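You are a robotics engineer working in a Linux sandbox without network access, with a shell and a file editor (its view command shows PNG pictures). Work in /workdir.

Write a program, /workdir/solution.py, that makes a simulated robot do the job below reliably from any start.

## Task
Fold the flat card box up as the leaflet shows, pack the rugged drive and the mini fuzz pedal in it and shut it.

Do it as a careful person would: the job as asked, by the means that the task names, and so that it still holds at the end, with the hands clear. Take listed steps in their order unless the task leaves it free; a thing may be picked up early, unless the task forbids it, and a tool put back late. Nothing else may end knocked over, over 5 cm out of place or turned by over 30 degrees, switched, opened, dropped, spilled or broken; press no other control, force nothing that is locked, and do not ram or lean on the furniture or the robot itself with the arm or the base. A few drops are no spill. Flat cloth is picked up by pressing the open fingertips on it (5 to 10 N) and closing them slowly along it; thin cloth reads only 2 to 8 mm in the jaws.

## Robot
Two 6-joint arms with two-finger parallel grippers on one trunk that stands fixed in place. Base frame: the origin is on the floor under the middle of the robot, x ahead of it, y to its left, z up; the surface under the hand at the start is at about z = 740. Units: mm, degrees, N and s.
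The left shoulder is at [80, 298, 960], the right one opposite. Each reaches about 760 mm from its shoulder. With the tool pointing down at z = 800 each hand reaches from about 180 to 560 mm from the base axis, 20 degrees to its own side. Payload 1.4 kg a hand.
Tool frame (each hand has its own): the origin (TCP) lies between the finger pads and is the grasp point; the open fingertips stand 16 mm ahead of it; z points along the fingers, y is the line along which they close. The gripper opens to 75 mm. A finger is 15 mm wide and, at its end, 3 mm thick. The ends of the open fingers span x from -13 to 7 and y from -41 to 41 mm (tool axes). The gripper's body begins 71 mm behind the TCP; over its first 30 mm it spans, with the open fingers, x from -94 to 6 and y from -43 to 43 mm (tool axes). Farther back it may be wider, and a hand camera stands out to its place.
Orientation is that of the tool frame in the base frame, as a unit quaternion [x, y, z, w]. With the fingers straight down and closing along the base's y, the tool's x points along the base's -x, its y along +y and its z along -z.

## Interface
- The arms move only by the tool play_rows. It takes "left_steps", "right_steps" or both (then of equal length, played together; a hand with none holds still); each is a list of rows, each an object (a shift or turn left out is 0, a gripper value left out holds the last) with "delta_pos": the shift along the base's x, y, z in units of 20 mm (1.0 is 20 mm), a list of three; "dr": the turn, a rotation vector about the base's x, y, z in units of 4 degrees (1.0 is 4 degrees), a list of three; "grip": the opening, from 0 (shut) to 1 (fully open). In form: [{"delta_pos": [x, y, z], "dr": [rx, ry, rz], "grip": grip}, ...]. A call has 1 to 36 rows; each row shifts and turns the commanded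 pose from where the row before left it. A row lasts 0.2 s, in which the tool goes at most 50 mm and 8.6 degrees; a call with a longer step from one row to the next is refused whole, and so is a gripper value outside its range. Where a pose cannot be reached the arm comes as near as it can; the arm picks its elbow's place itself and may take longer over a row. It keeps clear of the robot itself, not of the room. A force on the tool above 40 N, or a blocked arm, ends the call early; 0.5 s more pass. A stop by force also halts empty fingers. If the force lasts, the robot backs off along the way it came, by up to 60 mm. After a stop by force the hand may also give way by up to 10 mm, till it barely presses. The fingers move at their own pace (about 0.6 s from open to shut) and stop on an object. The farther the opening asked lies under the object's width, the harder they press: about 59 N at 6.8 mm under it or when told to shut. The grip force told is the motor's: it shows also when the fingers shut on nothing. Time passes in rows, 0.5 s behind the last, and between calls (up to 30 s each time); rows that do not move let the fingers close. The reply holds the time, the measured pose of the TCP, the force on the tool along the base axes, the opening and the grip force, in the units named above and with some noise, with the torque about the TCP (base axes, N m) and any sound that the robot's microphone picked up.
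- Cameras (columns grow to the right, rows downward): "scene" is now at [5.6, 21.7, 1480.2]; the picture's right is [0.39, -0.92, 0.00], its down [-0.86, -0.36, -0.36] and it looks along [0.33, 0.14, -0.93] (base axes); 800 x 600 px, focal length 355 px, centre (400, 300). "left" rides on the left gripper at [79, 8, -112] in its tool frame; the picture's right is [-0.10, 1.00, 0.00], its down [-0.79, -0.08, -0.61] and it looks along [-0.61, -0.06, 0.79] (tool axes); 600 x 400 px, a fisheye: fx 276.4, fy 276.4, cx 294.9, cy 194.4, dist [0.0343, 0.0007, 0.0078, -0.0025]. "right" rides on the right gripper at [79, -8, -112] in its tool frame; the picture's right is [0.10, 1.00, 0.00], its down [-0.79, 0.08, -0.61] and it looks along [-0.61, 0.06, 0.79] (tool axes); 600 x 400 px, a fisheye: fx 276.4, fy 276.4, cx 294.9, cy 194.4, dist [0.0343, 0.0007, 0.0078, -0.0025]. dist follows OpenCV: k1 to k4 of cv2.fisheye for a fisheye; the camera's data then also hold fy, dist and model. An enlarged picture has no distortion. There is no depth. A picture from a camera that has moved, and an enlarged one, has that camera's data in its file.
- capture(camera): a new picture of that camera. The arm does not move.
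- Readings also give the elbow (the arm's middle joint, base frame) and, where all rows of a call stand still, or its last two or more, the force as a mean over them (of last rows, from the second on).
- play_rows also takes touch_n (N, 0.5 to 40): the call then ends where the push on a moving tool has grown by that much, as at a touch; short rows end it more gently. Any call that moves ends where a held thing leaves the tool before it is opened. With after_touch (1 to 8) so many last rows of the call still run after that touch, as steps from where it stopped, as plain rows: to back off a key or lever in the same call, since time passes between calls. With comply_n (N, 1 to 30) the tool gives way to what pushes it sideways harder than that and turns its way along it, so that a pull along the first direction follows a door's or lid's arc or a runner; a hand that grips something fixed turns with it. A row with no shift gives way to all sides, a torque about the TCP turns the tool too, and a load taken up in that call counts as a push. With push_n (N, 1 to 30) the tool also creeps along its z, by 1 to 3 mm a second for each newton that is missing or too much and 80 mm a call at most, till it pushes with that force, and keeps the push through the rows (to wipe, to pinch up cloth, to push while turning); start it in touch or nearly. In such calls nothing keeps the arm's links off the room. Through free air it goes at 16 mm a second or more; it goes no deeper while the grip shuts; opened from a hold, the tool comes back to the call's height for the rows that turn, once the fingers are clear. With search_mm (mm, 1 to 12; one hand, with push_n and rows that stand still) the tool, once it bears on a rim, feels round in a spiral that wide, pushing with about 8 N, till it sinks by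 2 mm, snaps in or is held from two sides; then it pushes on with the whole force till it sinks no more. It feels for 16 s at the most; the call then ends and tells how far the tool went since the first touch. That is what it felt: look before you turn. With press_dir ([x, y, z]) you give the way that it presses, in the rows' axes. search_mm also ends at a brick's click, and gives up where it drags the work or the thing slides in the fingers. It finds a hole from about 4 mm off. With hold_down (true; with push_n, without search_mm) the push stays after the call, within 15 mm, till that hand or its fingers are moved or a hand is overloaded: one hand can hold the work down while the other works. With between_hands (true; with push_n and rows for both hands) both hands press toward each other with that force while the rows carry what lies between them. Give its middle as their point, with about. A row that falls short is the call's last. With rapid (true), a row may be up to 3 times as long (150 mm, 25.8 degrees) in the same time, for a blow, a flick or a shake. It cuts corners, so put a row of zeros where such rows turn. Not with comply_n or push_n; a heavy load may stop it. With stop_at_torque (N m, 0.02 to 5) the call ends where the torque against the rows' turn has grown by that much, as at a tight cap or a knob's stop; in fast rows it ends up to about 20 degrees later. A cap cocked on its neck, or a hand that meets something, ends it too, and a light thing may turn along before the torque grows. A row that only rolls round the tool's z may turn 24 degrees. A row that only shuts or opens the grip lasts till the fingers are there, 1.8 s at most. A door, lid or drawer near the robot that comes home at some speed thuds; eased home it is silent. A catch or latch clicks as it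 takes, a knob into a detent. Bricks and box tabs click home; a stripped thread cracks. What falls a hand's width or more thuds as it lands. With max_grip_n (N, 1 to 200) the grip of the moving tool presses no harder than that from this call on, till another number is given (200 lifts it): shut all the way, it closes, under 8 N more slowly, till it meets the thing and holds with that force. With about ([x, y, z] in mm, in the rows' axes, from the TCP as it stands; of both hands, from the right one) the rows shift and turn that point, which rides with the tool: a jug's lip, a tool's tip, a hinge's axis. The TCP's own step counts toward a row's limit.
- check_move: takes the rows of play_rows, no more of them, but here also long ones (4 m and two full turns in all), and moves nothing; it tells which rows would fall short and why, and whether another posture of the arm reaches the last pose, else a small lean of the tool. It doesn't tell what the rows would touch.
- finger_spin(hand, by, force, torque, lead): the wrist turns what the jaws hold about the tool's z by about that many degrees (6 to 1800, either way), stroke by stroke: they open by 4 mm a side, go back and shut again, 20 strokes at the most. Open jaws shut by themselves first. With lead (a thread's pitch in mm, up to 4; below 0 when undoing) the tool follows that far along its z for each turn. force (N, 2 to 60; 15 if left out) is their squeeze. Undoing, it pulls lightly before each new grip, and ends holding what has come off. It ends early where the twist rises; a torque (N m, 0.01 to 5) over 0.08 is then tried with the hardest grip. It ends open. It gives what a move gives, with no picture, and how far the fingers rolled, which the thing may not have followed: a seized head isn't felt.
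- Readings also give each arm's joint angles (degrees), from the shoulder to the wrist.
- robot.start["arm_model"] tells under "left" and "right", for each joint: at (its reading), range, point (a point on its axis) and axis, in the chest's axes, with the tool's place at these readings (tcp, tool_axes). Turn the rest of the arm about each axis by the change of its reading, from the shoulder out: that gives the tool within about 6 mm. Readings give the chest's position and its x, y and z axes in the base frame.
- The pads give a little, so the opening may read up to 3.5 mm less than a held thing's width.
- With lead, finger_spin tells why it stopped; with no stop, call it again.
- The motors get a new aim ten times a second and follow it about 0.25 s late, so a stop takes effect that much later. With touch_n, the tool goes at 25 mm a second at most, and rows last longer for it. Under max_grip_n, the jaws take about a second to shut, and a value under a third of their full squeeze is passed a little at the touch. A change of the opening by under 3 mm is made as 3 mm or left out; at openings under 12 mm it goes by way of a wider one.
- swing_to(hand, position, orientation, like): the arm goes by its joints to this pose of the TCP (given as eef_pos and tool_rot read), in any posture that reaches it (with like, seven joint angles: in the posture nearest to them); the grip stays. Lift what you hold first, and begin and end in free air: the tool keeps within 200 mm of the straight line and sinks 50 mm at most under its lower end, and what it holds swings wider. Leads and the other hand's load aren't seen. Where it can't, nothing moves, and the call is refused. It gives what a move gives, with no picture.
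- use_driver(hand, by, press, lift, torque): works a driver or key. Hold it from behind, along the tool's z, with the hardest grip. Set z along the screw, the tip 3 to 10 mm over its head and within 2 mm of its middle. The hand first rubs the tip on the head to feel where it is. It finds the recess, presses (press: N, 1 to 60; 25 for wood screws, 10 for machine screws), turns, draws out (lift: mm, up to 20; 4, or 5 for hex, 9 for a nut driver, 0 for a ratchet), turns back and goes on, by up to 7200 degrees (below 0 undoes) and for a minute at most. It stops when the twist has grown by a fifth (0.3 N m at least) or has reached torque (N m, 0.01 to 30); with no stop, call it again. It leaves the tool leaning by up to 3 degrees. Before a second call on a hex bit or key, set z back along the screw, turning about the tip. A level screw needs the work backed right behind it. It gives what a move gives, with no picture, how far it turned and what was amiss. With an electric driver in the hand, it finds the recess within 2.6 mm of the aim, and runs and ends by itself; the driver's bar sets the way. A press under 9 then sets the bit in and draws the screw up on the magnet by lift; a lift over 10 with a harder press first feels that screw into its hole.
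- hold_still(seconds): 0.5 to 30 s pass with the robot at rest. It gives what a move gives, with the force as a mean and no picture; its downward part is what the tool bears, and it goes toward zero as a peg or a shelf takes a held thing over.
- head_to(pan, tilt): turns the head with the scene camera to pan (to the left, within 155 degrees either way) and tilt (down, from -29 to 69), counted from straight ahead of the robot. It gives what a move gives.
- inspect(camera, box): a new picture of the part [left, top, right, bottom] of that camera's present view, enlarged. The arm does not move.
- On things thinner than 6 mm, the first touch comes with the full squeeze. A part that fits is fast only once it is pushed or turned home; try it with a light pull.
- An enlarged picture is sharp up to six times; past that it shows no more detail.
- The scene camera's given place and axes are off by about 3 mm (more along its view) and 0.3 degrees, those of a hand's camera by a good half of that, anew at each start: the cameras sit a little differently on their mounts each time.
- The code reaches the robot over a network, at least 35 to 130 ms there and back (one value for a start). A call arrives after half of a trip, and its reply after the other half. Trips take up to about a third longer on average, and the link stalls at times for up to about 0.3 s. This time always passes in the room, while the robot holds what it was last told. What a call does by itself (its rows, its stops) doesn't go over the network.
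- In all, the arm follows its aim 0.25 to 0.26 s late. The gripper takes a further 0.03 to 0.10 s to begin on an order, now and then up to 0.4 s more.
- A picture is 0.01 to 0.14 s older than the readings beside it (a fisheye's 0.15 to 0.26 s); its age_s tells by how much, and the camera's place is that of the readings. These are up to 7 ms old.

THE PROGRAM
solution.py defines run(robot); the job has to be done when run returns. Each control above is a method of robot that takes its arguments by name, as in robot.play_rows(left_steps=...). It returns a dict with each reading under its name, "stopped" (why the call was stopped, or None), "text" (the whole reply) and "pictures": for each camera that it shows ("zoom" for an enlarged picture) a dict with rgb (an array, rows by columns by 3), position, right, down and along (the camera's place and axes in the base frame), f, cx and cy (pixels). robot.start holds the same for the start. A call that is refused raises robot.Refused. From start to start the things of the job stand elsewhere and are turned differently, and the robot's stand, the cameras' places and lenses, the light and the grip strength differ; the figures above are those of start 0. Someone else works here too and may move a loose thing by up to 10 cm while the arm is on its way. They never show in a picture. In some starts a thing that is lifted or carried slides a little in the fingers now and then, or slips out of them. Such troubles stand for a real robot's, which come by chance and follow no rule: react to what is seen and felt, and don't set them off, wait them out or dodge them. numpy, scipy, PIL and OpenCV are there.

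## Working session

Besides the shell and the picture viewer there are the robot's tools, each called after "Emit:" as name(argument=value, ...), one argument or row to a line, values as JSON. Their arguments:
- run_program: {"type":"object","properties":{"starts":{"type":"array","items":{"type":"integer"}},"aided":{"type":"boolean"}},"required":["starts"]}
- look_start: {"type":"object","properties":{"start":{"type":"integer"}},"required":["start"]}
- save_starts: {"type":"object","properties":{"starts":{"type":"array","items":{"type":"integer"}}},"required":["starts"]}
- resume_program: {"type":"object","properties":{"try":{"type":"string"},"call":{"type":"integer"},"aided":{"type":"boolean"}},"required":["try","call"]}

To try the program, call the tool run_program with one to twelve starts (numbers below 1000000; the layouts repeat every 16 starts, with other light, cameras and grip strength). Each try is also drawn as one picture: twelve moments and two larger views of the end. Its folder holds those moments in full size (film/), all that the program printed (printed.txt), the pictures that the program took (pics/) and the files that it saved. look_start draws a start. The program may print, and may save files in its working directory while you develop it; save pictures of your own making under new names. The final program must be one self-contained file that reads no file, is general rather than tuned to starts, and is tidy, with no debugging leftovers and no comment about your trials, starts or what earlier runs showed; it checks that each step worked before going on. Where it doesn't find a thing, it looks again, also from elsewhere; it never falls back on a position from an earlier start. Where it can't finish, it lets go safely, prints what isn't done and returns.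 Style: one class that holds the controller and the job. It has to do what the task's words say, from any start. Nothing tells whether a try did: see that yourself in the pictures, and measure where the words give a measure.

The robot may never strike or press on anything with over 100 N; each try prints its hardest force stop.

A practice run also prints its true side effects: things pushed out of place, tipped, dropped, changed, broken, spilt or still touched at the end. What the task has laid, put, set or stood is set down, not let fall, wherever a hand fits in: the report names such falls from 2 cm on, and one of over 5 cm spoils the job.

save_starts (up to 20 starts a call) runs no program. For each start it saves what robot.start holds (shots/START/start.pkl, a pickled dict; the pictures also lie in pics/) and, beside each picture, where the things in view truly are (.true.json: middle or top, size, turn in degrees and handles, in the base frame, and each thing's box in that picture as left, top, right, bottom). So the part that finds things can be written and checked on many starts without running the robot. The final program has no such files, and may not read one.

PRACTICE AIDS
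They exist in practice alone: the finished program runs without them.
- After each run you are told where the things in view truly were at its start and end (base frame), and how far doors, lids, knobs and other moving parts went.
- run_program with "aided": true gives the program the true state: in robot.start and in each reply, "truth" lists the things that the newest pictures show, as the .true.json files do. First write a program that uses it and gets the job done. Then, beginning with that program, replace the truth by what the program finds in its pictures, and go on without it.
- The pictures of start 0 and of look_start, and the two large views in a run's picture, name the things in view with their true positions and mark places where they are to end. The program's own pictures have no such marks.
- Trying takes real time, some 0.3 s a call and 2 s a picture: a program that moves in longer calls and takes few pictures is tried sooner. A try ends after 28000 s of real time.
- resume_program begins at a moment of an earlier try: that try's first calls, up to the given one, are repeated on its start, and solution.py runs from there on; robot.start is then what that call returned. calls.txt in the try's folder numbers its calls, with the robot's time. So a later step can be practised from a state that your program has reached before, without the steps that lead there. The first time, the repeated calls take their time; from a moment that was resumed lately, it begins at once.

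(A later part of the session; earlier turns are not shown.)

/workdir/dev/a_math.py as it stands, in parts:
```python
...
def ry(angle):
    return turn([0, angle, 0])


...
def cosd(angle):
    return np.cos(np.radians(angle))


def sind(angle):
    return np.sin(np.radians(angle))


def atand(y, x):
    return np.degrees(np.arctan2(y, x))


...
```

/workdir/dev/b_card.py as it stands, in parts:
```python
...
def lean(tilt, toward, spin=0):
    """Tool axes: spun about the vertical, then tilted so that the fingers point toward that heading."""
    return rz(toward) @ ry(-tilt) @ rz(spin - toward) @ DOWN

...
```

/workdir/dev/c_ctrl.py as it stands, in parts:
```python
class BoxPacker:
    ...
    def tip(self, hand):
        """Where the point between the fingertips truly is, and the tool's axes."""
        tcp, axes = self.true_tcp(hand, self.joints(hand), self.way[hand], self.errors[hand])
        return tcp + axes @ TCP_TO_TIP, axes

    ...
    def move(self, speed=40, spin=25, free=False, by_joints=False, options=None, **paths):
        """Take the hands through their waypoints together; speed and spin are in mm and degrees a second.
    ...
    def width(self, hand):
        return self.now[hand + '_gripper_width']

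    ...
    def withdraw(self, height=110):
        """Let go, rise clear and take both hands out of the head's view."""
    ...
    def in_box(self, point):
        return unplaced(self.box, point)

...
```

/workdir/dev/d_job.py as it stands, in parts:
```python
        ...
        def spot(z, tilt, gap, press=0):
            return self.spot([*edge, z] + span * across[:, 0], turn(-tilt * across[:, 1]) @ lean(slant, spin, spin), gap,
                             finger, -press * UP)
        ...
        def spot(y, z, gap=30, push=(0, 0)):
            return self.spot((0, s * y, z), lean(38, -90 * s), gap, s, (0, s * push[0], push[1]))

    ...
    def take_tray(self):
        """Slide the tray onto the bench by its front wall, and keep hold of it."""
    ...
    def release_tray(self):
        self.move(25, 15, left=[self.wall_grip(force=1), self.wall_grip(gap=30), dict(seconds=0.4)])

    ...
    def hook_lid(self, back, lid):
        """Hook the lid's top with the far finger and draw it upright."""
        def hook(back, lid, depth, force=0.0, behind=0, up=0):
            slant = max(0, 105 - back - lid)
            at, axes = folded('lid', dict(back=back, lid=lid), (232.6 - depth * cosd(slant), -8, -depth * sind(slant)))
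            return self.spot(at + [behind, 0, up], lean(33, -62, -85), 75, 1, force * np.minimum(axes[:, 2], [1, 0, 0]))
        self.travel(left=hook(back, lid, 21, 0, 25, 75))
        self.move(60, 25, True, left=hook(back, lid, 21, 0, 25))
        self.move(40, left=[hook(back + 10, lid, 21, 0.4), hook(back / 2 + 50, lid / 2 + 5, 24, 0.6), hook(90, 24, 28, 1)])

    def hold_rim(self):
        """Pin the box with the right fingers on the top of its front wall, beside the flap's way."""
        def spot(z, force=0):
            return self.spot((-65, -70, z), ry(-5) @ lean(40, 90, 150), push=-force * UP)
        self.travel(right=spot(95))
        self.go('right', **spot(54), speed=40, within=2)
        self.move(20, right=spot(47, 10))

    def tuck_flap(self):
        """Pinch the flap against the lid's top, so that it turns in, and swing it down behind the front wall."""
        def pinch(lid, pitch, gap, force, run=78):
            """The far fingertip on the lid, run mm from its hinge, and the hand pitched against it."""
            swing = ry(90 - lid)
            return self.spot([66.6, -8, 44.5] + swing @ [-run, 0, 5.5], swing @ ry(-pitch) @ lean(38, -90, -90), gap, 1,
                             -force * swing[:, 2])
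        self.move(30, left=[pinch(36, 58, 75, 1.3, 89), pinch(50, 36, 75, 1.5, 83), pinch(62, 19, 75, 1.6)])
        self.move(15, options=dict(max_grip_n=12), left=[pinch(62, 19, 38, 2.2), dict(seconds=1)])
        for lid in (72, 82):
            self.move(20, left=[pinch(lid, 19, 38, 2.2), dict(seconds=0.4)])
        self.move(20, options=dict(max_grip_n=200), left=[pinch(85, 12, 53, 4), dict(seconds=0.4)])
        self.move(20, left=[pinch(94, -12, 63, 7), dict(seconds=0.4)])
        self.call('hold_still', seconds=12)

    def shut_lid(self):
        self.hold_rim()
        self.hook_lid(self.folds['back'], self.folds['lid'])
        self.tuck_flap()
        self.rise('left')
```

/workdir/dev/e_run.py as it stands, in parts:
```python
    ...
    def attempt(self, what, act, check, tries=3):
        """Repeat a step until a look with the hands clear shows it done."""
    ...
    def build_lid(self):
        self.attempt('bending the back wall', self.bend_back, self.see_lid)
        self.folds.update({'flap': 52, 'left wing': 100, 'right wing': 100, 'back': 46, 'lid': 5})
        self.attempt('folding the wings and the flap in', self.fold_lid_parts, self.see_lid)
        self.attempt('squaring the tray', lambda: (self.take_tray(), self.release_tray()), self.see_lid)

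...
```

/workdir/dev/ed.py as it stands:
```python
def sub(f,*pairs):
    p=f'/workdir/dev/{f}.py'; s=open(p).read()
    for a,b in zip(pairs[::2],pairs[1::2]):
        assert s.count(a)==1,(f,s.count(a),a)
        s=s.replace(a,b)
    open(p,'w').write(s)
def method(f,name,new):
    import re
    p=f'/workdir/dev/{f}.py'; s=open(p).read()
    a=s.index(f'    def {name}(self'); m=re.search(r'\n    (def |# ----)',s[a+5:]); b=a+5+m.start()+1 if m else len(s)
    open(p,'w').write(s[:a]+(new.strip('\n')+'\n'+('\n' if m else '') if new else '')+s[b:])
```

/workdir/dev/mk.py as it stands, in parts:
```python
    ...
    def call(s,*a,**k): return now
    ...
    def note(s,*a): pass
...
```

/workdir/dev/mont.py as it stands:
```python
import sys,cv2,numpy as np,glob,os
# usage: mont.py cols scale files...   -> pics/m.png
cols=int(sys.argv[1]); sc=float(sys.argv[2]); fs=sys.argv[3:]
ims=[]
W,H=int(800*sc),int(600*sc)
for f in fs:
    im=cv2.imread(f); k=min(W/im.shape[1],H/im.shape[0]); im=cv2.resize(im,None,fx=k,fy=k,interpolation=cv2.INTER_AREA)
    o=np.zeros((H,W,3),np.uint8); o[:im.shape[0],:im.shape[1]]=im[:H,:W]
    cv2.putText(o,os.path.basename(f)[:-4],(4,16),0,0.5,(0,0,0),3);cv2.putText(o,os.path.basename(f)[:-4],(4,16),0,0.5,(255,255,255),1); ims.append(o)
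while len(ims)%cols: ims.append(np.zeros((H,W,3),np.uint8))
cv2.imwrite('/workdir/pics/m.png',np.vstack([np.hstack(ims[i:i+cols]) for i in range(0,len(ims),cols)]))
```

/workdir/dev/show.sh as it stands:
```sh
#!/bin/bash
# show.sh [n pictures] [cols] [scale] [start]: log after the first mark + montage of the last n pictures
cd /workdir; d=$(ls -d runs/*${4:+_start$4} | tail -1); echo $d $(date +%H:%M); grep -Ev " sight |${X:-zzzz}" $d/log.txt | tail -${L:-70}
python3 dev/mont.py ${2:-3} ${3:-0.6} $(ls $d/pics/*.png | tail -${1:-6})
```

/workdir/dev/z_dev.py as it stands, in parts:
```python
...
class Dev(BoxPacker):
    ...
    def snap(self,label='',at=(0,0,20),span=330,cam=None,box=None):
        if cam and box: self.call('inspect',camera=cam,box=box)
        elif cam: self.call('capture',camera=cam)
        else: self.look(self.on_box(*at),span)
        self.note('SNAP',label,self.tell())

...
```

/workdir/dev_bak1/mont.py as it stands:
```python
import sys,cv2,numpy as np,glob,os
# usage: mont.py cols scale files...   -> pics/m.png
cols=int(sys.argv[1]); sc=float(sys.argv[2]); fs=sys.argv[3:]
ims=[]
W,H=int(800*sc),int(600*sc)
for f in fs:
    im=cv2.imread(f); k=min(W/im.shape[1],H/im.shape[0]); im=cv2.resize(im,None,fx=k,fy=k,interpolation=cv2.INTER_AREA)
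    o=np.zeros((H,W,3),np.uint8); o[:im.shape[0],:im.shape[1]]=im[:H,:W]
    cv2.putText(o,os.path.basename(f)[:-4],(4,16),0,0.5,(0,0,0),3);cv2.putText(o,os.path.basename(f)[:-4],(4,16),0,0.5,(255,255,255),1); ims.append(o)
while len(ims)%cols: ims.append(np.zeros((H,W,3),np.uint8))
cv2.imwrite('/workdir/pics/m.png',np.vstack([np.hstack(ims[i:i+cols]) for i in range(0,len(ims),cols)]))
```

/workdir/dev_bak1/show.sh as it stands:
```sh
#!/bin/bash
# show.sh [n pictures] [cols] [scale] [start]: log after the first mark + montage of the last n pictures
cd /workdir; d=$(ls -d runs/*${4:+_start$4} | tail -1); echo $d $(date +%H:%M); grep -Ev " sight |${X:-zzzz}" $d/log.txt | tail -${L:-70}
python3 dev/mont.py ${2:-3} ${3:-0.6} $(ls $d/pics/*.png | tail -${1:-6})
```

```bash
cd /workdir && X="mv (travel|go|rise|park|carry|set_down|pack)" dev/show.sh 8 4 0.4
```

```text
runs/090_start1 09:23
439 === MARK a17 t 910.5
439 TRY squaring the tray
445   mv take_tray l [-63.2  29.6  14.1] err [ 0.1 -0.4  0.1] F [ 3.7 -4.7 -0.7] w 8.6
447   mv release_tray l [-62.8  29.4  14.9] err [ 0.5 -0.6  0.9] F [-6.9  1.   1.8] w 29.9
448   mv withdraw l [-62.7  29.1  15.1] err  F [-3.6  1.   0.4] w 64.5
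451 box [383.5  76.7  -0. ] 0.9
451 CHECK squaring the tray pic ls=88/89 rs=-0/88 lf=90/0 lb=94/95 rb=0/94 F=90/89 T=78/85 I=102/95 B=0/45 lw=104/103 rw=0/102 box [383.5  76.7  -0. ] err [-0.5 -0.3 -0. ] t0
451 === MARK fill t 931.3
453 item drive [369.2 334.8   6.2] 100 -0.5
453 === MARK a18 t 931.3
453 TRY packing the drive
453 pack drive 0 left [369.2 334.8   6.2] 12
456 item drive [367.8 334.1   5.8] 76 -0.0
469 box [383.6  76.6  -0. ] 0.9
471 item drive [391.3 108.6   0.6] 79 0.1
471 CHECK packing the drive True ls=88/89 rs=-0/88 lf=90/0 lb=94/95 rb=0/94 F=90/89 T=78/85 I=101/95 B=46/45 lw=104/103 rw=0/102 box [383.6  76.6  -0. ] err [-0.4 -0.4 -0. ] t0
473 item pedal [ 282.9 -184.2   87.8] 88 0.2
473 === MARK a19 t 961.4
473 TRY packing the pedal
473 pack pedal 2.5 right [ 282.9 -184.2   87.8] 12
476 item pedal [ 279.7 -183.6   87.8] 77 0.4
495 box [383.5  76.7  -0. ] 0.9
497 item pedal [390.2  36.4  -0.3] 90 0.0
497 CHECK packing the pedal True ls=88/89 rs=88/88 lf=90/0 rf=90/0 lb=94/95 rb=93/94 F=90/89 T=78/85 I=101/95 B=46/45 lw=104/103 rw=103/102 box [383.5  76.7  -0. ] err [-0.5 -0.3 -0. ] t0
497 === MARK close t 1002.6
497 === MARK a20 t 1002.6
497 TRY shutting the lid
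501   mv hold_rim r [-68.3 -74.2  45.6] err [-3.3 -4.2 -1.4] F [-2.  -1.7 15.8] w 0.0
503   mv hook_lid l [177.2 -13.8  86.9] err [-2.  -0.5 -2.7] F [-0.4 -1.6  3.4] w 74.4
504   mv hook_lid l [ -1.3  -8.9 119.5] err [ 5.7  4.4 -4.5] F [ 9.7 -1.3 -1. ] w 74.6
505   mv tuck_flap l [-26.7  -8.9 102.2] err [10.  -0.9 10.4] F [-7.4  3.4  6.3] w 75.0
506 SNAP  B=91 F=89 I=100 lf=90 lw=103 ls=88 L=45 fl=52 rb=94 rw=103 rs=88 T=79 box=[377, 82, 741],5,t0
507   mv tuck_flap l [  7.9  -7.5 108.6] err [26.3  0.5 19.6] F [-3.1  4.1 10.9] w 56.1
508 SNAP  B=77 F=90 lb=94 L=43 fl=99
509   mv tuck_flap l [10.  -6.9 95.2] err [34.9  1.1 21.7] F [3.3 4.8 7. ] w 48.6
510 SNAP  B=67 L=60 fl=111 rb=93
511   mv tuck_flap l [16.7 -8.7 88. ] err [45.2 -0.7 30.8] F [6.  3.4 7.4] w 38.5
512 SNAP  B=66 lb=96 L=62 fl=125 rb=96
513   mv tuck_flap l [ 13.  -12.3  81. ] err [49.9 -4.3 27.5] F [-3.6  3.4  8.6] w 52.6
514 SNAP  B=67 lb=95 L=61 fl=92 rb=94
515   mv tuck_flap l [ 22.2 -13.1  79.6] err [65.  -5.1 30.7] F [-5.3  3.6 17.4] w 63.6
516 SNAP  B=54 F=89 lb=90 L=69 fl=70 rb=88
518 STOPPED stopped in row 6 (left hand): the held thing left the tool; the commanded pose is now the measured one
520   mv withdraw l [ 26.6 -12.9  85.6] err  F [ 2.1 -0.9  0.8] w 74.8
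525 box [376.6  81.    4.3] 0.9
525 CHECK shutting the lid pic ls=89/89 rs=88/88 lf=90/0 rf=90/0 lb=95/95 rb=88/94 F=89/89 T=79/85 I=100/95 B=54/60 L=69/30 fl=65/73 lw=103/0 rw=103/103 box [376.6  81.    4.3] err [-0.4 -0.   0.3] t0
526 SNAP after lb=95 ls=89 fl=65 box=[377, 81, 741],4,t0
526 === MARK end t 1068.0
```

```bash
cd /workdir && cat > /tmp/p.py <<'EOF'
exec(open('/workdir/dev/ed.py').read())
sub('d_job',"hook(back / 2 + 50, lid / 2 + 5, 24, 0.6), hook(90, 24, 28, 1)])","hook(back / 2 + 50, lid / 2 + 5, 22, 0.9), hook(90, 24, 24, 1.7)])",
"(-65, -70, z), ry(-5)","(-65, -57, z), ry(-5)","spot(47, 10)","spot(47, 12)")
method('d_job','tuck_flap','''
    def tuck_flap(self):
        """Pinch the flap against the lid's top, so that it turns in, and swing it down behind the front wall."""
        hinge = np.array([66.6, -8, 44.5])

        def pinch(lid, run, pitch, gap, force):
            """The far fingertip on the lid, run mm from its hinge, and the hand pitched against it."""
            swing = ry(90 - lid)
            return self.spot(hinge + swing @ [-run, 0, 5.5], swing @ ry(-pitch) @ lean(38, -90, -90), gap, 1,
                             -force * swing[:, 2])

        def felt():
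            """The lid's angle and the far fingertip's run."""
            at, axes = self.tip('left')
            x, _, z = self.in_box(at + self.width('left') / 2 * axes[:, 1]) - hinge
            self.note('felt', atand(-x, z) + atand(5.5, np.hypot(x, z)), np.hypot(x, z))
            return atand(-x, z) + atand(5.5, np.hypot(x, z)), np.hypot(x, z)

        def chord(flap):
            """The pitch and the gap that put the near fingertip half way down the flap."""
            along, down = 124.5 - run + 18 * cosd(flap), 18 * sind(flap)
            return atand(down, along), np.hypot(along, down)
        self.move(22, 15, left=[pinch(36, 95, 58, 75, 2), pinch(50, 88, 36, 75, 2.3), pinch(62, 80, 16, 75, 2.5), dict(seconds=2)])
        lid, run = felt()
        self.move(20, 15, left=pinch(lid, run, chord(self.folds['flap'])[0], 75, 2))
        felt()
        pitch, gap = chord(116)
        self.move(15, options=dict(max_grip_n=16), left=[pinch(lid, run, pitch, gap, 2.2), dict(seconds=1.5)])
        for goal in (70, 77, 83):
            pitch += np.clip(lid - felt()[0], -3, 6)
            lid = goal
            self.move(20, 12, left=[pinch(lid, run, pitch, gap, 2.2), dict(seconds=0.4)])
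        felt()
        self.move(20, options=dict(max_grip_n=200), left=[pinch(86, run, 12, gap + 13, 4), dict(seconds=0.4)])
        self.move(20, left=[pinch(94, run, -12, gap + 22, 7), dict(seconds=0.4)])
        felt()
        self.call('hold_still', seconds=12)
''')
EOF
python3 /tmp/p.py; cat > dev/e2.py <<'EOF'
WATCH=dict(tuck_flap=((0,0,50),230))
def experiment(d):
    d.shut_lid(); d.withdraw(); d.snap('after',(-40,0,40),130)
EOF
python3 dev/mk.py dev/e2.py 090_start1 close
```

```text
resume call 497
DRY reach left ('tuck_flap', 1330) [ 48.  33. 167. -86.  96. -67.] [341.  69. 824.]
DRY EXC [('experiment', 1597), ('shut_lid', 1340), ('tuck_flap', 1330), ('move', 1537), ('move', 409)] RuntimeError('the left hand does not reach [339.  69. 818.] [ 48.9  37.1 166.9 -91.2  96.7 -67.4]')
```

Emit:
resume_program(
  try="090_start1",
  call=497,
  aided=true,
)

```text
start 1: the program ran to its end; ended at 1074 s after 31 calls; force stops 0; side effects: none; picture: runs/091_start1/film.png
truly, at the start (base frame, mm): flat card box middle [404.0, 133.0, 741.0], turned -67.0 degrees; rugged drive middle [525.0, -71.0, 749.0], turned -58.0 degrees; flat card box inside top [406.0, 134.0, 743.0], turned -67.0 degrees; mini fuzz pedal middle [345.0, -71.0, 756.0], turned -123.0 degrees; flat card box left side middle [359.0, 237.0, 741.0], turned to 0.0 degrees (shut 90.0, open 0.0); flat card box left front ear middle [276.0, 201.0, 741.0], turned to -0.0 degrees (shut 90.0, open 0.0); flat card box front wall middle [323.0, 98.0, 741.0], turned to -0.0 degrees (shut 90.0, open 0.0); flat card box left back ear middle [440.0, 272.0, 741.0], turned to 0.0 degrees (shut 90.0, open 0.0); flat card box wall top middle [300.0, 89.0, 741.0], turned to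 -0.0 degrees (shut 90.0, open 0.0); cleaner bottle cap middle [291.0, -320.0, 748.0], turned 90.0 degrees; flat card box inner wall middle [278.0, 79.0, 741.0], turned to -0.0 degrees (shut 90.0, open 0.0); flat card box back wall middle [485.0, 168.0, 741.0], turned to -0.0 degrees (shut 90.0, open 0.0); caddy middle [414.0, -500.0, 766.0], turned -90.0 degrees; flat card box left lid wing middle [523.0, 297.0, 741.0], turned to 0.0 degrees (shut 90.0, open 0.0); flat card box right side middle [449.0, 30.0, 741.0], turned to 0.0 degrees (shut 90.0, open 0.0); flat card box right front ear middle [366.0, -6.0, 741.0], turned to -0.0 degrees (shut 90.0, open 0.0)
truly, at the end (base frame, mm): flat card box middle [385.0, 77.0, 741.0], turned -90.0 degrees; rugged drive middle [388.0, 109.0, 752.0], turned -89.0 degrees; flat card box inside top [386.0, 77.0, 743.0], turned -90.0 degrees; mini fuzz pedal middle [388.0, 37.0, 759.0], turned 90.0 degrees; cleaner bottle cap middle [291.0, -320.0, 748.0], turned 90.0 degrees; duster middle [436.0, -244.0, 755.0], its own corners [[422.0, -128.0, 742.0], [363.0, -217.0, 741.0], [352.0, -337.0, 741.0], [504.0, -250.0, 741.0]], 29% lying open; folded teal t-shirt middle [414.0, 557.0, 771.0], turned -89.0 degrees; flat card box left front ear middle [321.0, 142.0, 763.0], turned to 89.5 degrees (shut 90.0, open 0.0); flat card box left side middle [384.0, 169.0, 763.0], turned to 89.0 degrees (shut 90.0, open 0.0); caddy middle [414.0, -500.0, 766.0], turned -90.0 degrees; folded teal t-shirt middle [423.0, 562.0, 750.0], turned -91.0 degrees; flat card box left lid wing middle [466.0, 161.0, 838.0], turned to 103.3 degrees (shut 90.0, open 0.0); head cleaner bottle middle [545.0, -335.0, 780.0], turned -90.0 degrees; flat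 card box wall top middle [321.0, 77.0, 785.0], turned to 87.4 degrees (shut 90.0, open 0.0); flat card box left back ear middle [448.0, 145.0, 763.0], turned to 89.0 degrees (shut 90.0, open 0.0); flat card box front wall middle [318.0, 77.0, 763.0], turned to 89.3 degrees (shut 90.0, open 0.0)
truly, parts that move: flat card box left side turns from 90 (shut) to 0 (open) degrees: 0 at the start, 0 to 89 on the way, 89 at the end; flat card box left front ear turns from 90 (shut) to 0 (open) degrees: -0 at the start, -0 to 90.9 on the way, 89.5 at the end; flat card box front wall turns from 90 (shut) to 0 (open) degrees: -0 at the start, -0 to 90.6 on the way, 89.3 at the end; flat card box left back ear turns from 90 (shut) to 0 (open) degrees: 0 at the start, 0 to 94.4 on the way, 89 at the end; flat card box wall top turns from 90 (shut) to 0 (open) degrees: -0 at the start, -0 to 87.4 on the way, 87.4 at the end; flat card box inner wall turns from 90 (shut) to 0 (open) degrees: -0 at the start, -0 to 102.7 on the way, 91.6 at the end; flat card box back wall turns from 90 (shut) to 0 (open) degrees: -0 at the start, -0 to 90.8 on the way, 47.9 at the end; flat card box left lid wing turns from 90 (shut) to 0 (open) degrees: 0 at the start, 0 to 103.5 on the way, 103.3 at the end
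```

```bash
cd /workdir && X="mv (travel|go|rise|park|carry|set_down|pack)" dev/show.sh 8 4 0.4
```

```text
runs/091_start1 09:26
501   mv hold_rim r [-68.4 -62.2  45.1] err [-3.4 -5.2 -1.9] F [-4.5 -5.3 18.4] w 0.0
503   mv hook_lid l [178.7 -14.5  87. ] err [-0.5 -1.1 -2.5] F [ 2.  -1.4  3.7] w 74.4
504   mv hook_lid l [ -8.2 -10.9 121.9] err [ 0.3  2.4 -5.6] F [ 8.8 -2.9 -0.8] w 74.6
505   mv tuck_flap l [-40.8  -6.3  93.9] err [-2.6  1.7 -0.8] F [-7.7  1.4  3.8] w 74.4
506 SNAP  B=90 F=90 I=96 lf=90 lw=103 ls=89 L=63 fl=52 rb=94 rw=103 rs=89 T=83 box=[384, 78, 741],0,t0
506 felt 63.8 82.1
507   mv tuck_flap l [-42.6  -6.3  89.9] err [-0.7  1.7 -0. ] F [ 7.3 -0.5  2.2] w 74.4
508 SNAP  B=89 L=64 fl=50
508 felt 64.2 83.1
509   mv tuck_flap l [-33.8  -8.5  89. ] err [-10.1  -0.5   2.9] F [ 0.1 -0.3  6. ] w 38.7
510 SNAP  B=84 F=89 I=94 L=72 fl=55 rb=89 T=84
510 felt 65.3 91.9
511   mv tuck_flap l [-36.7 -16.1  88.3] err [-9.  -8.1 11.7] F [3.2 0.  7.9] w 38.7
512 SNAP  T=85 box=[384, 77, 741],0,t0
512 felt 65.5 94.9
513   mv tuck_flap l [-41.9 -33.2  86.7] err [-11.3 -25.2  23.3] F [-0.9  0.8 12.8] w 38.9
514 SNAP  fl=60
514 felt 65.6 101.0
515   mv tuck_flap l [-41.6 -46.6  81.8] err [-10.4 -38.6  30.5] F [-8.8  4.3 19.9] w 39.2
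516 SNAP  I=92 lb=89 fl=78 T=87
516 felt 66.1 102.0
517   mv tuck_flap l [-30.9 -38.8  77.1] err [  9.4 -30.8  25. ] F [-6.8 -2.2  8.9] w 49.7
518 SNAP  fl=84
519   mv tuck_flap l [-21.5 -36.2  75.4] err [ 24.  -28.2  26.9] F [-8.3 -1.1 14.4] w 58.5
520 SNAP  L=73 fl=87
520 felt 67.6 66.1
523   mv withdraw l [-24.6 -37.3  80.7] err  F [-0.5  1.  -0.4] w 75.0
528 SNAP after box=[385, 77, 741],0,t0
528 === MARK end t 1073.5
```

```bash
cd /workdir && cat > /tmp/p.py <<'EOF'
exec(open('/workdir/dev/ed.py').read())
s=open('/workdir/dev/d_job.py').read()
a=s.index("        def chord(flap):"); b=s.index("        felt()\n        self.move(20, options=dict(max_grip_n=200)")
s=s[:a]+'''        def chord(flap):
            """The pitch and the gap that put the near fingertip two thirds down the flap."""
            along, down = 124.5 - run + 23 * cosd(flap), 23 * sind(flap)
            return atand(down, along), np.hypot(along, down)
        self.move(22, 15, left=[pinch(36, 95, 58, 75, 2), pinch(48, 85, 36, 75, 2.3), pinch(58, 76, 17, 75, 2.5), dict(seconds=2)])
        for flap in (self.folds['flap'], 80, 95, 108, 116):
            lid, run = felt()
            pitch, gap = chord(flap)
            self.move(6, 10, left=[pinch(lid, run, pitch, gap, 2.5), dict(seconds=0.6)])
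        for goal in (68, 76, 82):
            pitch += np.clip(lid - felt()[0], -3, 3)
            lid = goal
            self.move(20, 12, left=[pinch(lid, run, pitch, gap, 2.5), dict(seconds=0.4)])
'''+s[b:]
s=s.replace("self.move(20, options=dict(max_grip_n=200), left=[pinch(86, run, 12","self.move(20, left=[pinch(86, run, 12")
open('/workdir/dev/d_job.py','w').write(s)
EOF
python3 /tmp/p.py; python3 dev/mk.py dev/e2.py 090_start1 close
```

```text
resume call 497
DRY EXC [('experiment', 1596), ('shut_lid', 1339), ('tuck_flap', 1325), ('move', 1536), ('move', 409)] RuntimeError('the left hand does not reach [331.  69. 819.] [ 50.9  38.4 168.  -94.1  98.8 -67.1]')
```

Emit:
resume_program(
  try="090_start1",
  call=497,
  aided=true,
)

```text
start 1: the program ran to its end; ended at 1084 s after 37 calls; force stops 0; side effects: none; picture: runs/092_start1/film.png
truly, at the start (base frame, mm): flat card box middle [404.0, 133.0, 741.0], turned -67.0 degrees; rugged drive middle [525.0, -71.0, 749.0], turned -58.0 degrees; flat card box inside top [406.0, 134.0, 743.0], turned -67.0 degrees; mini fuzz pedal middle [345.0, -71.0, 756.0], turned -123.0 degrees; flat card box left side middle [359.0, 237.0, 741.0], turned to 0.0 degrees (shut 90.0, open 0.0); flat card box left front ear middle [276.0, 201.0, 741.0], turned to -0.0 degrees (shut 90.0, open 0.0); flat card box front wall middle [323.0, 98.0, 741.0], turned to -0.0 degrees (shut 90.0, open 0.0); flat card box left back ear middle [440.0, 272.0, 741.0], turned to 0.0 degrees (shut 90.0, open 0.0); flat card box wall top middle [300.0, 89.0, 741.0], turned to -0.0 degrees (shut 90.0, open 0.0); cleaner bottle cap middle [291.0, -320.0, 748.0], turned 90.0 degrees; flat card box inner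 wall middle [278.0, 79.0, 741.0], turned to -0.0 degrees (shut 90.0, open 0.0); flat card box back wall middle [485.0, 168.0, 741.0], turned to -0.0 degrees (shut 90.0, open 0.0); caddy middle [414.0, -500.0, 766.0], turned -90.0 degrees; flat card box left lid wing middle [523.0, 297.0, 741.0], turned to 0.0 degrees (shut 90.0, open 0.0); flat card box right side middle [449.0, 30.0, 741.0], turned to 0.0 degrees (shut 90.0, open 0.0); flat card box right front ear middle [366.0, -6.0, 741.0], turned to -0.0 degrees (shut 90.0, open 0.0)
truly, at the end (base frame, mm): flat card box middle [404.0, 57.0, 741.0], turned -102.0 degrees; rugged drive middle [414.0, 87.0, 752.0], turned -102.0 degrees; flat card box inside top [405.0, 56.0, 743.0], turned -102.0 degrees; mini fuzz pedal middle [399.0, 17.0, 759.0], turned 77.0 degrees; cleaner bottle cap middle [291.0, -320.0, 748.0], turned 90.0 degrees; duster middle [436.0, -244.0, 755.0], its own corners [[422.0, -128.0, 742.0], [363.0, -217.0, 741.0], [352.0, -337.0, 741.0], [504.0, -250.0, 741.0]], 29% lying open; folded teal t-shirt middle [414.0, 557.0, 771.0], turned -89.0 degrees; caddy middle [414.0, -500.0, 766.0], turned -90.0 degrees; folded teal t-shirt middle [423.0, 562.0, 750.0], turned -91.0 degrees; flat card box left front ear middle [356.0, 133.0, 763.0], turned to 89.5 degrees (shut 90.0, open 0.0); head cleaner bottle middle [545.0, -335.0, 780.0], turned -90.0 degrees; flat card box left side middle [423.0, 146.0, 763.0], turned to 89.3 degrees (shut 90.0, open 0.0); flat card box wall top middle [342.0, 70.0, 784.0], turned to 91.9 degrees (shut 90.0, open 0.0); flat card box front wall middle [338.0, 71.0, 763.0], turned to 89.3 degrees (shut 90.0, open 0.0); flat card box inner wall middle [345.0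, 69.0, 763.0], turned to 87.2 degrees (shut 90.0, open 0.0); flat card box left lid wing middle [502.0, 120.0, 838.0], turned to 103.3 degrees (shut 90.0, open 0.0)
truly, parts that move: flat card box left side turns from 90 (shut) to 0 (open) degrees: 0 at the start, 0 to 89.3 on the way, 89.3 at the end; flat card box left front ear turns from 90 (shut) to 0 (open) degrees: -0 at the start, -0 to 90.9 on the way, 89.5 at the end; flat card box front wall turns from 90 (shut) to 0 (open) degrees: -0 at the start, -0 to 90.6 on the way, 89.3 at the end; flat card box left back ear turns from 90 (shut) to 0 (open) degrees: 0 at the start, 0 to 94.4 on the way, 89.1 at the end; flat card box wall top turns from 90 (shut) to 0 (open) degrees: -0 at the start, -0 to 91.9 on the way, 91.9 at the end; flat card box inner wall turns from 90 (shut) to 0 (open) degrees: -0 at the start, -0 to 101.3 on the way, 87.2 at the end; flat card box back wall turns from 90 (shut) to 0 (open) degrees: -0 at the start, -0 to 90.8 on the way, 47.9 at the end; flat card box left lid wing turns from 90 (shut) to 0 (open) degrees: 0 at the start, 0 to 103.5 on the way, 103.3 at the end
```

```bash
cd /workdir && X="mv (travel|go|rise|park|carry|set_down|pack)" dev/show.sh 8 4 0.4
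```

```text
runs/092_start1 09:28
501   mv hold_rim r [-68.4 -62.2  45.1] err [-3.4 -5.2 -1.9] F [-4.5 -5.3 18.4] w 0.0
503   mv hook_lid l [178.7 -14.5  87. ] err [-0.5 -1.1 -2.5] F [ 2.  -1.4  3.7] w 74.4
504   mv hook_lid l [ -8.2 -10.9 121.9] err [ 0.3  2.4 -5.6] F [ 8.8 -2.9 -0.8] w 74.6
505   mv tuck_flap l [-28.8  -7.1 102. ] err [2.4 0.9 2.8] F [-7.8  1.4  4.7] w 75.0
506 SNAP  B=91 F=90 I=96 lf=90 lw=103 ls=89 L=53 fl=49 rb=94 rw=103 rs=89 T=83 box=[384, 78, 741],0,t0
506 felt 54.8 76.3
507   mv tuck_flap l [-17.3  -8.3 102. ] err [ 4.  -0.3  2.1] F [-4.1  0.6  4.2] w 58.5
508 SNAP  B=88 L=54 fl=82 box=[384, 77, 741],0,t0
508 felt 51.4 75.4
509   mv tuck_flap l [-24.2  -5.6  99.2] err [-7.4  2.4 -4.4] F [-8.   0.7  1. ] w 58.3
510 SNAP  B=91 L=57 fl=57 box=[384, 78, 741],0,t0
510 felt 57.7 78.0
511   mv tuck_flap l [-33.4  -5.2  91.5] err [-12.1   2.8  -1.6] F [ 8.  -1.4  2.6] w 49.7
512 SNAP  B=90 I=95 L=63 fl=53 T=84
512 felt 63.8 87.0
513   mv tuck_flap l [-41.7 -14.9  89.4] err [-14.2  -6.9   4.7] F [ 4.4 -0.8  4.8] w 37.8
514 SNAP  B=84 F=89 L=72 rb=89 box=[384, 77, 741],0,t0
514 felt 65.4 101.1
515   mv tuck_flap l [-47.3 -16.   89.9] err [-13.9  -8.    4.9] F [-4.4  4.5 14.5] w 26.0
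516 SNAP  I=92 lb=89 fl=64 T=87 box=[385, 76, 741],0,t0
516 felt 65.9 115.0
517   mv tuck_flap l [-43.  -17.5  89.1] err [-7.8 -9.5  8.6] F [-7.4  6.6 18.8] w 25.7
518 SNAP  fl=68 T=89 box=[390, 72, 741],-3,t0
518 felt 65.2 111.8
518 CLEAR [(11, 7, 7), (52, 7, 7)]
519   mv tuck_flap l [-34.7 -20.4  89.1] err [  4.1 -12.4  23.6] F [-6.3  4.5 16. ] w 25.5
520 SNAP  F=90 I=89 fl=75 T=90 box=[401, 60, 741],-10,t0
520 felt 62.7 107.8
521   mv tuck_flap l [-34.3 -21.4  89.6] err [  5.6 -13.4  35.6] F [-5.1  2.9 20.1] w 25.1
522 SNAP  I=88 fl=78 box=[403, 57, 741],-12,t0
522 felt 62.3 110.0
523   mv tuck_flap l [-22.  -25.9  83.1] err [ 30.5 -17.9  28.7] F [-6.5  3.5 13.5] w 36.5
524 SNAP  F=89 I=87 fl=77 T=92 box=[404, 57, 741],-12,t0
525   mv tuck_flap l [-15.  -32.7  80.4] err [ 42.7 -24.7  34.2] F [-5.5  2.3 16. ] w 47.3
526 SNAP  
526 felt 62.3 68.6
529   mv withdraw l [-13.6 -33.8  84.5] err  F [ 2.1 -1.1  0.4] w 75.0
534 SNAP after 
534 === MARK end t 1084.4
```

```bash
cd /workdir
cat > /tmp/p.py <<'EOF'
s=open('/workdir/dev/d_job.py').read()
a=s.index("\n        def chord(flap):"); b=s.index("        felt()\n        self.move(20, left=[pinch(86")
s=s[:a]+'''        self.move(22, 15, left=[pinch(36, 95, 58, 75, 2), pinch(48, 85, 38, 75, 2.3), pinch(58, 78, 21, 75, 2.3), dict(seconds=2)])
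        lid, run = felt()
        pitch, gap = 24 + lid - 58, 108 - 0.91 * run
        self.move(15, left=pinch(58, run, pitch, gap + 28, 2.3))
        self.move(8, options=dict(max_grip_n=14), left=[pinch(58, run, pitch, gap, 2.3), dict(seconds=1.5)])
        pitch += np.clip(58 - felt()[0], -4, 6)
        for lid in (68, 76, 82):
            self.move(20, 12, left=[pinch(lid, run, pitch, gap, 2.3), dict(seconds=0.4)])
'''+s[b:]
s=s.replace("self.move(20, left=[pinch(86, run, 12","self.move(20, options=dict(max_grip_n=200), left=[pinch(86, run, 12")
open('/workdir/dev/d_job.py','w').write(s)
EOF
python3 /tmp/p.py; python3 dev/mk.py dev/e2.py 090_start1 close
```

```text
resume call 497
```

Emit:
resume_program(
  try="090_start1",
  call=497,
  aided=true,
)

```text
start 1: the program ran to its end; ended at 1072 s after 31 calls; force stops 0; side effects: none; picture: runs/093_start1/film.png
truly, at the start (base frame, mm): flat card box middle [404.0, 133.0, 741.0], turned -67.0 degrees; rugged drive middle [525.0, -71.0, 749.0], turned -58.0 degrees; flat card box inside top [406.0, 134.0, 743.0], turned -67.0 degrees; mini fuzz pedal middle [345.0, -71.0, 756.0], turned -123.0 degrees; flat card box left side middle [359.0, 237.0, 741.0], turned to 0.0 degrees (shut 90.0, open 0.0); flat card box left front ear middle [276.0, 201.0, 741.0], turned to -0.0 degrees (shut 90.0, open 0.0); flat card box front wall middle [323.0, 98.0, 741.0], turned to -0.0 degrees (shut 90.0, open 0.0); flat card box left back ear middle [440.0, 272.0, 741.0], turned to 0.0 degrees (shut 90.0, open 0.0); flat card box wall top middle [300.0, 89.0, 741.0], turned to -0.0 degrees (shut 90.0, open 0.0); cleaner bottle cap middle [291.0, -320.0, 748.0], turned 90.0 degrees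; flat card box inner wall middle [278.0, 79.0, 741.0], turned to -0.0 degrees (shut 90.0, open 0.0); flat card box back wall middle [485.0, 168.0, 741.0], turned to -0.0 degrees (shut 90.0, open 0.0); caddy middle [414.0, -500.0, 766.0], turned -90.0 degrees; flat card box left lid wing middle [523.0, 297.0, 741.0], turned to 0.0 degrees (shut 90.0, open 0.0); flat card box right side middle [449.0, 30.0, 741.0], turned to 0.0 degrees (shut 90.0, open 0.0); flat card box right front ear middle [366.0, -6.0, 741.0], turned to -0.0 degrees (shut 90.0, open 0.0)
truly, at the end (base frame, mm): flat card box middle [384.0, 77.0, 741.0], turned -90.0 degrees; rugged drive middle [388.0, 109.0, 752.0], turned -89.0 degrees; flat card box inside top [386.0, 78.0, 743.0], turned -90.0 degrees; mini fuzz pedal middle [388.0, 37.0, 759.0], turned 90.0 degrees; cleaner bottle cap middle [291.0, -320.0, 748.0], turned 90.0 degrees; duster middle [436.0, -244.0, 755.0], its own corners [[422.0, -128.0, 742.0], [363.0, -217.0, 741.0], [352.0, -337.0, 741.0], [504.0, -250.0, 741.0]], 29% lying open; folded teal t-shirt middle [414.0, 557.0, 771.0], turned -89.0 degrees; flat card box left front ear middle [321.0, 142.0, 763.0], turned to 89.5 degrees (shut 90.0, open 0.0); flat card box left side middle [384.0, 169.0, 763.0], turned to 88.9 degrees (shut 90.0, open 0.0); caddy middle [414.0, -500.0, 766.0], turned -90.0 degrees; flat card box left lid wing middle [467.0, 161.0, 838.0], turned to 103.3 degrees (shut 90.0, open 0.0); folded teal t-shirt middle [423.0, 562.0, 750.0], turned -91.0 degrees; head cleaner bottle middle [545.0, -335.0, 780.0], turned -90.0 degrees; flat card box wall top middle [321.0, 77.0, 785.0], turned to 86.5 degrees (shut 90.0, open 0.0); flat card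 box left back ear middle [448.0, 145.0, 763.0], turned to 89.0 degrees (shut 90.0, open 0.0); flat card box front wall middle [317.0, 77.0, 763.0], turned to 89.3 degrees (shut 90.0, open 0.0)
truly, parts that move: flat card box left side turns from 90 (shut) to 0 (open) degrees: 0 at the start, 0 to 88.9 on the way, 88.9 at the end; flat card box left front ear turns from 90 (shut) to 0 (open) degrees: -0 at the start, -0 to 90.9 on the way, 89.5 at the end; flat card box front wall turns from 90 (shut) to 0 (open) degrees: -0 at the start, -0 to 90.6 on the way, 89.3 at the end; flat card box left back ear turns from 90 (shut) to 0 (open) degrees: 0 at the start, 0 to 94.4 on the way, 89 at the end; flat card box wall top turns from 90 (shut) to 0 (open) degrees: -0 at the start, -0 to 86.5 on the way, 86.5 at the end; flat card box inner wall turns from 90 (shut) to 0 (open) degrees: -0 at the start, -0 to 101.3 on the way, 92.6 at the end; flat card box back wall turns from 90 (shut) to 0 (open) degrees: -0 at the start, -0 to 90.8 on the way, 47.9 at the end; flat card box left lid wing turns from 90 (shut) to 0 (open) degrees: 0 at the start, 0 to 103.5 on the way, 103.3 at the end
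```

```bash
cd /workdir && X="mv (travel|go|rise|park|carry|set_down|pack)" dev/show.sh 8 4 0.4
```

```text
runs/093_start1 09:30
501   mv hold_rim r [-68.4 -62.2  45.1] err [-3.4 -5.2 -1.9] F [-4.5 -5.3 18.4] w 0.0
503   mv hook_lid l [178.7 -14.5  87. ] err [-0.5 -1.1 -2.5] F [ 2.  -1.4  3.7] w 74.4
504   mv hook_lid l [ -8.2 -10.9 121.9] err [ 0.3  2.4 -5.6] F [ 8.8 -2.9 -0.8] w 74.6
505   mv tuck_flap l [-35.2  -7.   95.2] err [-1.8  1.  -2.4] F [-7.4  0.5  1.6] w 74.6
506 SNAP  B=91 F=90 I=96 lf=90 lw=103 ls=89 L=59 fl=53 rb=94 rw=103 rs=89 T=83 box=[384, 78, 741],0,t0
506 felt 60.3 78.4
507   mv tuck_flap l [-37.2  -6.7  90.6] err [-8.1  1.3 -3.3] F [ 7.5 -1.7  0.6] w 64.7
508 SNAP  L=62
509   mv tuck_flap l [-31.5  -7.6  92.2] err [-16.2   0.4  -0.3] F [-8.9  1.5  3.1] w 38.3
510 SNAP  B=86 I=95 L=69 fl=50 T=84
510 felt 64.1 90.9
511   mv tuck_flap l [-36.2 -11.6  90.3] err [-13.8  -3.6  11.5] F [4.  1.6 8.6] w 35.9
512 SNAP  B=84 F=89 L=72 fl=47 rb=89
513   mv tuck_flap l [-40.2 -30.2  89.5] err [-13.9 -22.2  23.3] F [ 0.3  0.2 12. ] w 35.9
514 SNAP  I=94 fl=51 T=85
515   mv tuck_flap l [-41.2 -41.   87.9] err [-13.1 -33.   31.6] F [-1.7  0.9 14.4] w 36.1
516 SNAP  fl=59 box=[384, 77, 741],0,t0
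516 felt 65.4 101.8
517   mv tuck_flap l [-36.8 -40.7  82.7] err [ -1.  -32.7  30.7] F [-10.6   1.4  15.1] w 50.6
518 SNAP  I=93 fl=64 T=86
519   mv tuck_flap l [-26.6 -40.3  80.7] err [ 14.5 -32.3  32.1] F [-8.7 -1.6 15.9] w 59.8
520 SNAP  
520 felt 66.1 72.0
523   mv withdraw l [-25.9 -41.   84.2] err  F [-2.1  0.5  0.4] w 74.8
528 SNAP after lb=89
528 === MARK end t 1072.0
```

```bash
cd /workdir && cat > /tmp/p.py <<'EOF'
exec(open('/workdir/dev/ed.py').read())
method('d_job','tuck_flap','''
    def tuck_flap(self):
        """Pinch the flap against the lid's top, so that it turns in, and swing it down behind the front wall."""
        hinge = np.array([66.6, -8, 44.5])

        def pinch(lid, run, pitch, gap, press, pull=0.0):
            """The far fingertip on the lid, run mm from its hinge, and the hand pitched against it."""
            swing = ry(90 - lid)
            return self.spot(hinge + swing @ [-run, 0, 5.5], swing @ ry(-pitch) @ lean(38, -90, -90), gap, 1,
                             (-pull, 0, -press))

        def felt():
            """The lid's angle and the far fingertip's run."""
            at, axes = self.tip('left')
            x, _, z = self.in_box(at + self.width('left') / 2 * axes[:, 1]) - hinge
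            self.note('felt', atand(-x, z) + atand(5.5, np.hypot(x, z)), np.hypot(x, z))
            return atand(-x, z) + atand(5.5, np.hypot(x, z)), np.hypot(x, z)
        self.move(22, 15, left=[pinch(36, 95, 58, 75, 1.2, 1.6), pinch(48, 85, 38, 75, 1.7, 1.5),
                                pinch(58, 76, 21, 75, 1.8, 1), dict(seconds=1)])
        lid, run = felt()
        pitch, gap = 23 + lid - 58, 108 - 0.91 * run
        self.move(15, left=pinch(58, run, pitch, gap + 28, 1.6, 0.2))
        self.move(8, options=dict(max_grip_n=14), left=[pinch(58, run, pitch, gap, 1.8), dict(seconds=1.5)])
        pitch += np.clip(58 - felt()[0], -4, 6)
        for lid in (68, 76, 82):
            self.move(20, 12, left=[pinch(lid, run, pitch, gap, 2.2, 0.3), dict(seconds=0.4)])
        felt()
        self.move(20, options=dict(max_grip_n=200), left=[pinch(86, run, 12, gap + 13, 4), dict(seconds=0.4)])
        self.move(20, left=[pinch(94, run, -12, gap + 22, 7), dict(seconds=0.4)])
        felt()
        self.call('hold_still', seconds=12)
''')
EOF
python3 /tmp/p.py; python3 dev/mk.py dev/e2.py 090_start1 close
```

```text
resume call 497
```

Emit:
resume_program(
  try="090_start1",
  call=497,
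  aided=true,
)

```text
start 1: the program ran to its end; ended at 1076 s after 34 calls; force stops 0; side effects: none; picture: runs/094_start1/film.png
truly, at the start (base frame, mm): flat card box middle [404.0, 133.0, 741.0], turned -67.0 degrees; rugged drive middle [525.0, -71.0, 749.0], turned -58.0 degrees; flat card box inside top [406.0, 134.0, 743.0], turned -67.0 degrees; mini fuzz pedal middle [345.0, -71.0, 756.0], turned -123.0 degrees; flat card box left side middle [359.0, 237.0, 741.0], turned to 0.0 degrees (shut 90.0, open 0.0); flat card box left front ear middle [276.0, 201.0, 741.0], turned to -0.0 degrees (shut 90.0, open 0.0); flat card box front wall middle [323.0, 98.0, 741.0], turned to -0.0 degrees (shut 90.0, open 0.0); flat card box left back ear middle [440.0, 272.0, 741.0], turned to 0.0 degrees (shut 90.0, open 0.0); flat card box wall top middle [300.0, 89.0, 741.0], turned to -0.0 degrees (shut 90.0, open 0.0); cleaner bottle cap middle [291.0, -320.0, 748.0], turned 90.0 degrees; flat card box inner wall middle [278.0, 79.0, 741.0], turned to -0.0 degrees (shut 90.0, open 0.0); flat card box back wall middle [485.0, 168.0, 741.0], turned to -0.0 degrees (shut 90.0, open 0.0); caddy middle [414.0, -500.0, 766.0], turned -90.0 degrees; flat card box left lid wing middle [523.0, 297.0, 741.0], turned to 0.0 degrees (shut 90.0, open 0.0); flat card box right side middle [449.0, 30.0, 741.0], turned to 0.0 degrees (shut 90.0, open 0.0); flat card box right front ear middle [366.0, -6.0, 741.0], turned to -0.0 degrees (shut 90.0, open 0.0)
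truly, at the end (base frame, mm): flat card box middle [384.0, 77.0, 741.0], turned -90.0 degrees; rugged drive middle [383.0, 109.0, 752.0], turned -88.0 degrees; flat card box inside top [386.0, 77.0, 743.0], turned -90.0 degrees; mini fuzz pedal middle [387.0, 37.0, 759.0], turned 89.0 degrees; cleaner bottle cap middle [291.0, -320.0, 748.0], turned 90.0 degrees; duster middle [436.0, -244.0, 755.0], its own corners [[422.0, -128.0, 742.0], [363.0, -217.0, 741.0], [352.0, -337.0, 741.0], [504.0, -250.0, 741.0]], 29% lying open; folded teal t-shirt middle [414.0, 557.0, 771.0], turned -89.0 degrees; flat card box left front ear middle [321.0, 142.0, 763.0], turned to 89.5 degrees (shut 90.0, open 0.0); caddy middle [414.0, -500.0, 766.0], turned -90.0 degrees; flat card box left side middle [384.0, 169.0, 763.0], turned to 89.0 degrees (shut 90.0, open 0.0); flat card box left lid wing middle [457.0, 160.0, 838.0], turned to 103.4 degrees (shut 90.0, open 0.0); folded teal t-shirt middle [423.0, 562.0, 750.0], turned -91.0 degrees; head cleaner bottle middle [545.0, -335.0, 780.0], turned -90.0 degrees; flat card box wall top middle [320.0, 77.0, 785.0], turned to 85.1 degrees (shut 90.0, open 0.0); flat card box lid flap middle [451.0, 77.0, 903.0], turned to 68.1 degrees (shut 90.0, open 0.0); flat card box left back ear middle [445.0, 144.0, 763.0], turned to 95.1 degrees (shut 90.0, open 0.0)
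truly, parts that move: flat card box left side turns from 90 (shut) to 0 (open) degrees: 0 at the start, 0 to 89 on the way, 89 at the end; flat card box left front ear turns from 90 (shut) to 0 (open) degrees: -0 at the start, -0 to 90.8 on the way, 89.5 at the end; flat card box front wall turns from 90 (shut) to 0 (open) degrees: -0 at the start, -0 to 90.6 on the way, 89.3 at the end; flat card box left back ear turns from 90 (shut) to 0 (open) degrees: 0 at the start, 0 to 107.1 on the way, 95.1 at the end; flat card box wall top turns from 90 (shut) to 0 (open) degrees: -0 at the start, -0 to 85.1 on the way, 85.1 at the end; flat card box inner wall turns from 90 (shut) to 0 (open) degrees: -0 at the start, -0 to 101.3 on the way, 93.9 at the end; flat card box back wall turns from 90 (shut) to 0 (open) degrees: -0 at the start, -0 to 90.8 on the way, 51.2 at the end; flat card box left lid wing turns from 90 (shut) to 0 (open) degrees: 0 at the start, 0 to 107.8 on the way, 103.4 at the end
```

```bash
cd /workdir && X="mv (travel|go|rise|park|carry|set_down|pack|hook|hold)" dev/show.sh 8 4 0.4
```

```text
runs/094_start1 09:32
506   mv tuck_flap l [-26.1  -8.2 100.4] err [ 5.6 -0.2  3.8] F [-7.2  2.5  4.6] w 75.0
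507 SNAP  B=91 F=90 I=95 lf=90 lw=103 ls=89 L=51 fl=53 rb=94 rw=103 rs=89 T=84 box=[384, 77, 741],0,t0
507 felt 52.4 74.7
508   mv tuck_flap l [-12.5  -9.  107.8] err [14.2 -1.  10.5] F [-7.2  2.2  6.3] w 69.1
509 SNAP  B=77 L=59 fl=57
510   mv tuck_flap l [ 16.1 -10.1 110.2] err [29.3 -2.1 16.4] F [-3.7  3.5  7.6] w 56.3
511 SNAP  B=59 lb=94 L=66 fl=89 rb=93
511 felt 24.7 66.1
512   mv tuck_flap l [ 19.9  -9.6 100.2] err [40.5 -1.6 23.1] F [7.3 2.7 7.4] w 40.0
513 SNAP  B=60 lb=103 lw=104 L=67 fl=120 rb=103
514 STOPPED stopped in row 1 (left hand): the held thing left the tool; the commanded pose is now the measured one
515   mv tuck_flap l [ 19.8 -11.8  95.2] err [44.1 -3.8 30.5] F [7.3 3.2 7.7] w 39.6
516 SNAP  B=61 lb=105 rb=104 rw=104
517   mv tuck_flap l [ 20.1 -13.8  90.6] err [46.  -5.8 35.5] F [5.9 3.1 8. ] w 39.6
518 SNAP  B=62 lb=107 lw=105 L=66 fl=115 rb=105 rw=106
518 felt 32.8 61.8
519   mv tuck_flap l [ 17.  -18.1  81.5] err [ 50.8 -10.1  30. ] F [-3.8  2.   8.5] w 53.9
520 SNAP  B=65 L=64 fl=68
521   mv tuck_flap l [ 30.4 -19.3  79.1] err [ 69.4 -11.3  30. ] F [-4.   2.5 15.3] w 62.0
522 SNAP  B=50 lb=97 lw=106 L=73 fl=69 rb=95
522 felt 16.1 38.9
524 STOPPED stopped in row 7 (left hand): the held thing left the tool; the commanded pose is now the measured one
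526   mv withdraw l [ 33.  -19.7  86.2] err  F [ 0.3 -0.7  0.2] w 74.8
531 SNAP after lb=95 lw=103 fl=68 T=85
531 === MARK end t 1075.7
```

```bash
cd /workdir
cat > /tmp/p.py <<'EOF'
exec(open('/workdir/dev/ed.py').read())
sub('d_job',"pinch(58, 76, 21, 75, 1.8, 1), dict","pinch(58, 78, 20, 75, 1.9, 1.15), dict",
"pitch, gap = 23 + lid - 58, 108 - 0.91 * run","pitch, gap = 20 + np.clip(lid - 58, -10, 4), 110 - 0.94 * run",
"pinch(58, run, pitch, gap + 28, 1.6, 0.2)","pinch(58, run, pitch, gap + 26, 1.7, 0.7)",
"pinch(58, run, pitch, gap, 1.8)","pinch(58, run, pitch, gap, 2, 0.7)",
"pinch(lid, run, pitch, gap, 2.2, 0.3)","pinch(lid, run, pitch, gap, 2.2, 0.6)")
sub('e_run',"self.attempt('squaring the tray', lambda: (self.take_tray(), self.release_tray()), self.see_lid)","self.attempt('creasing the flap', self.crease_flap, self.see_lid)")
EOF
python3 /tmp/p.py; python3 dev/mk.py dev/e2.py 085_start9 close
```

```text
resume call 466
```

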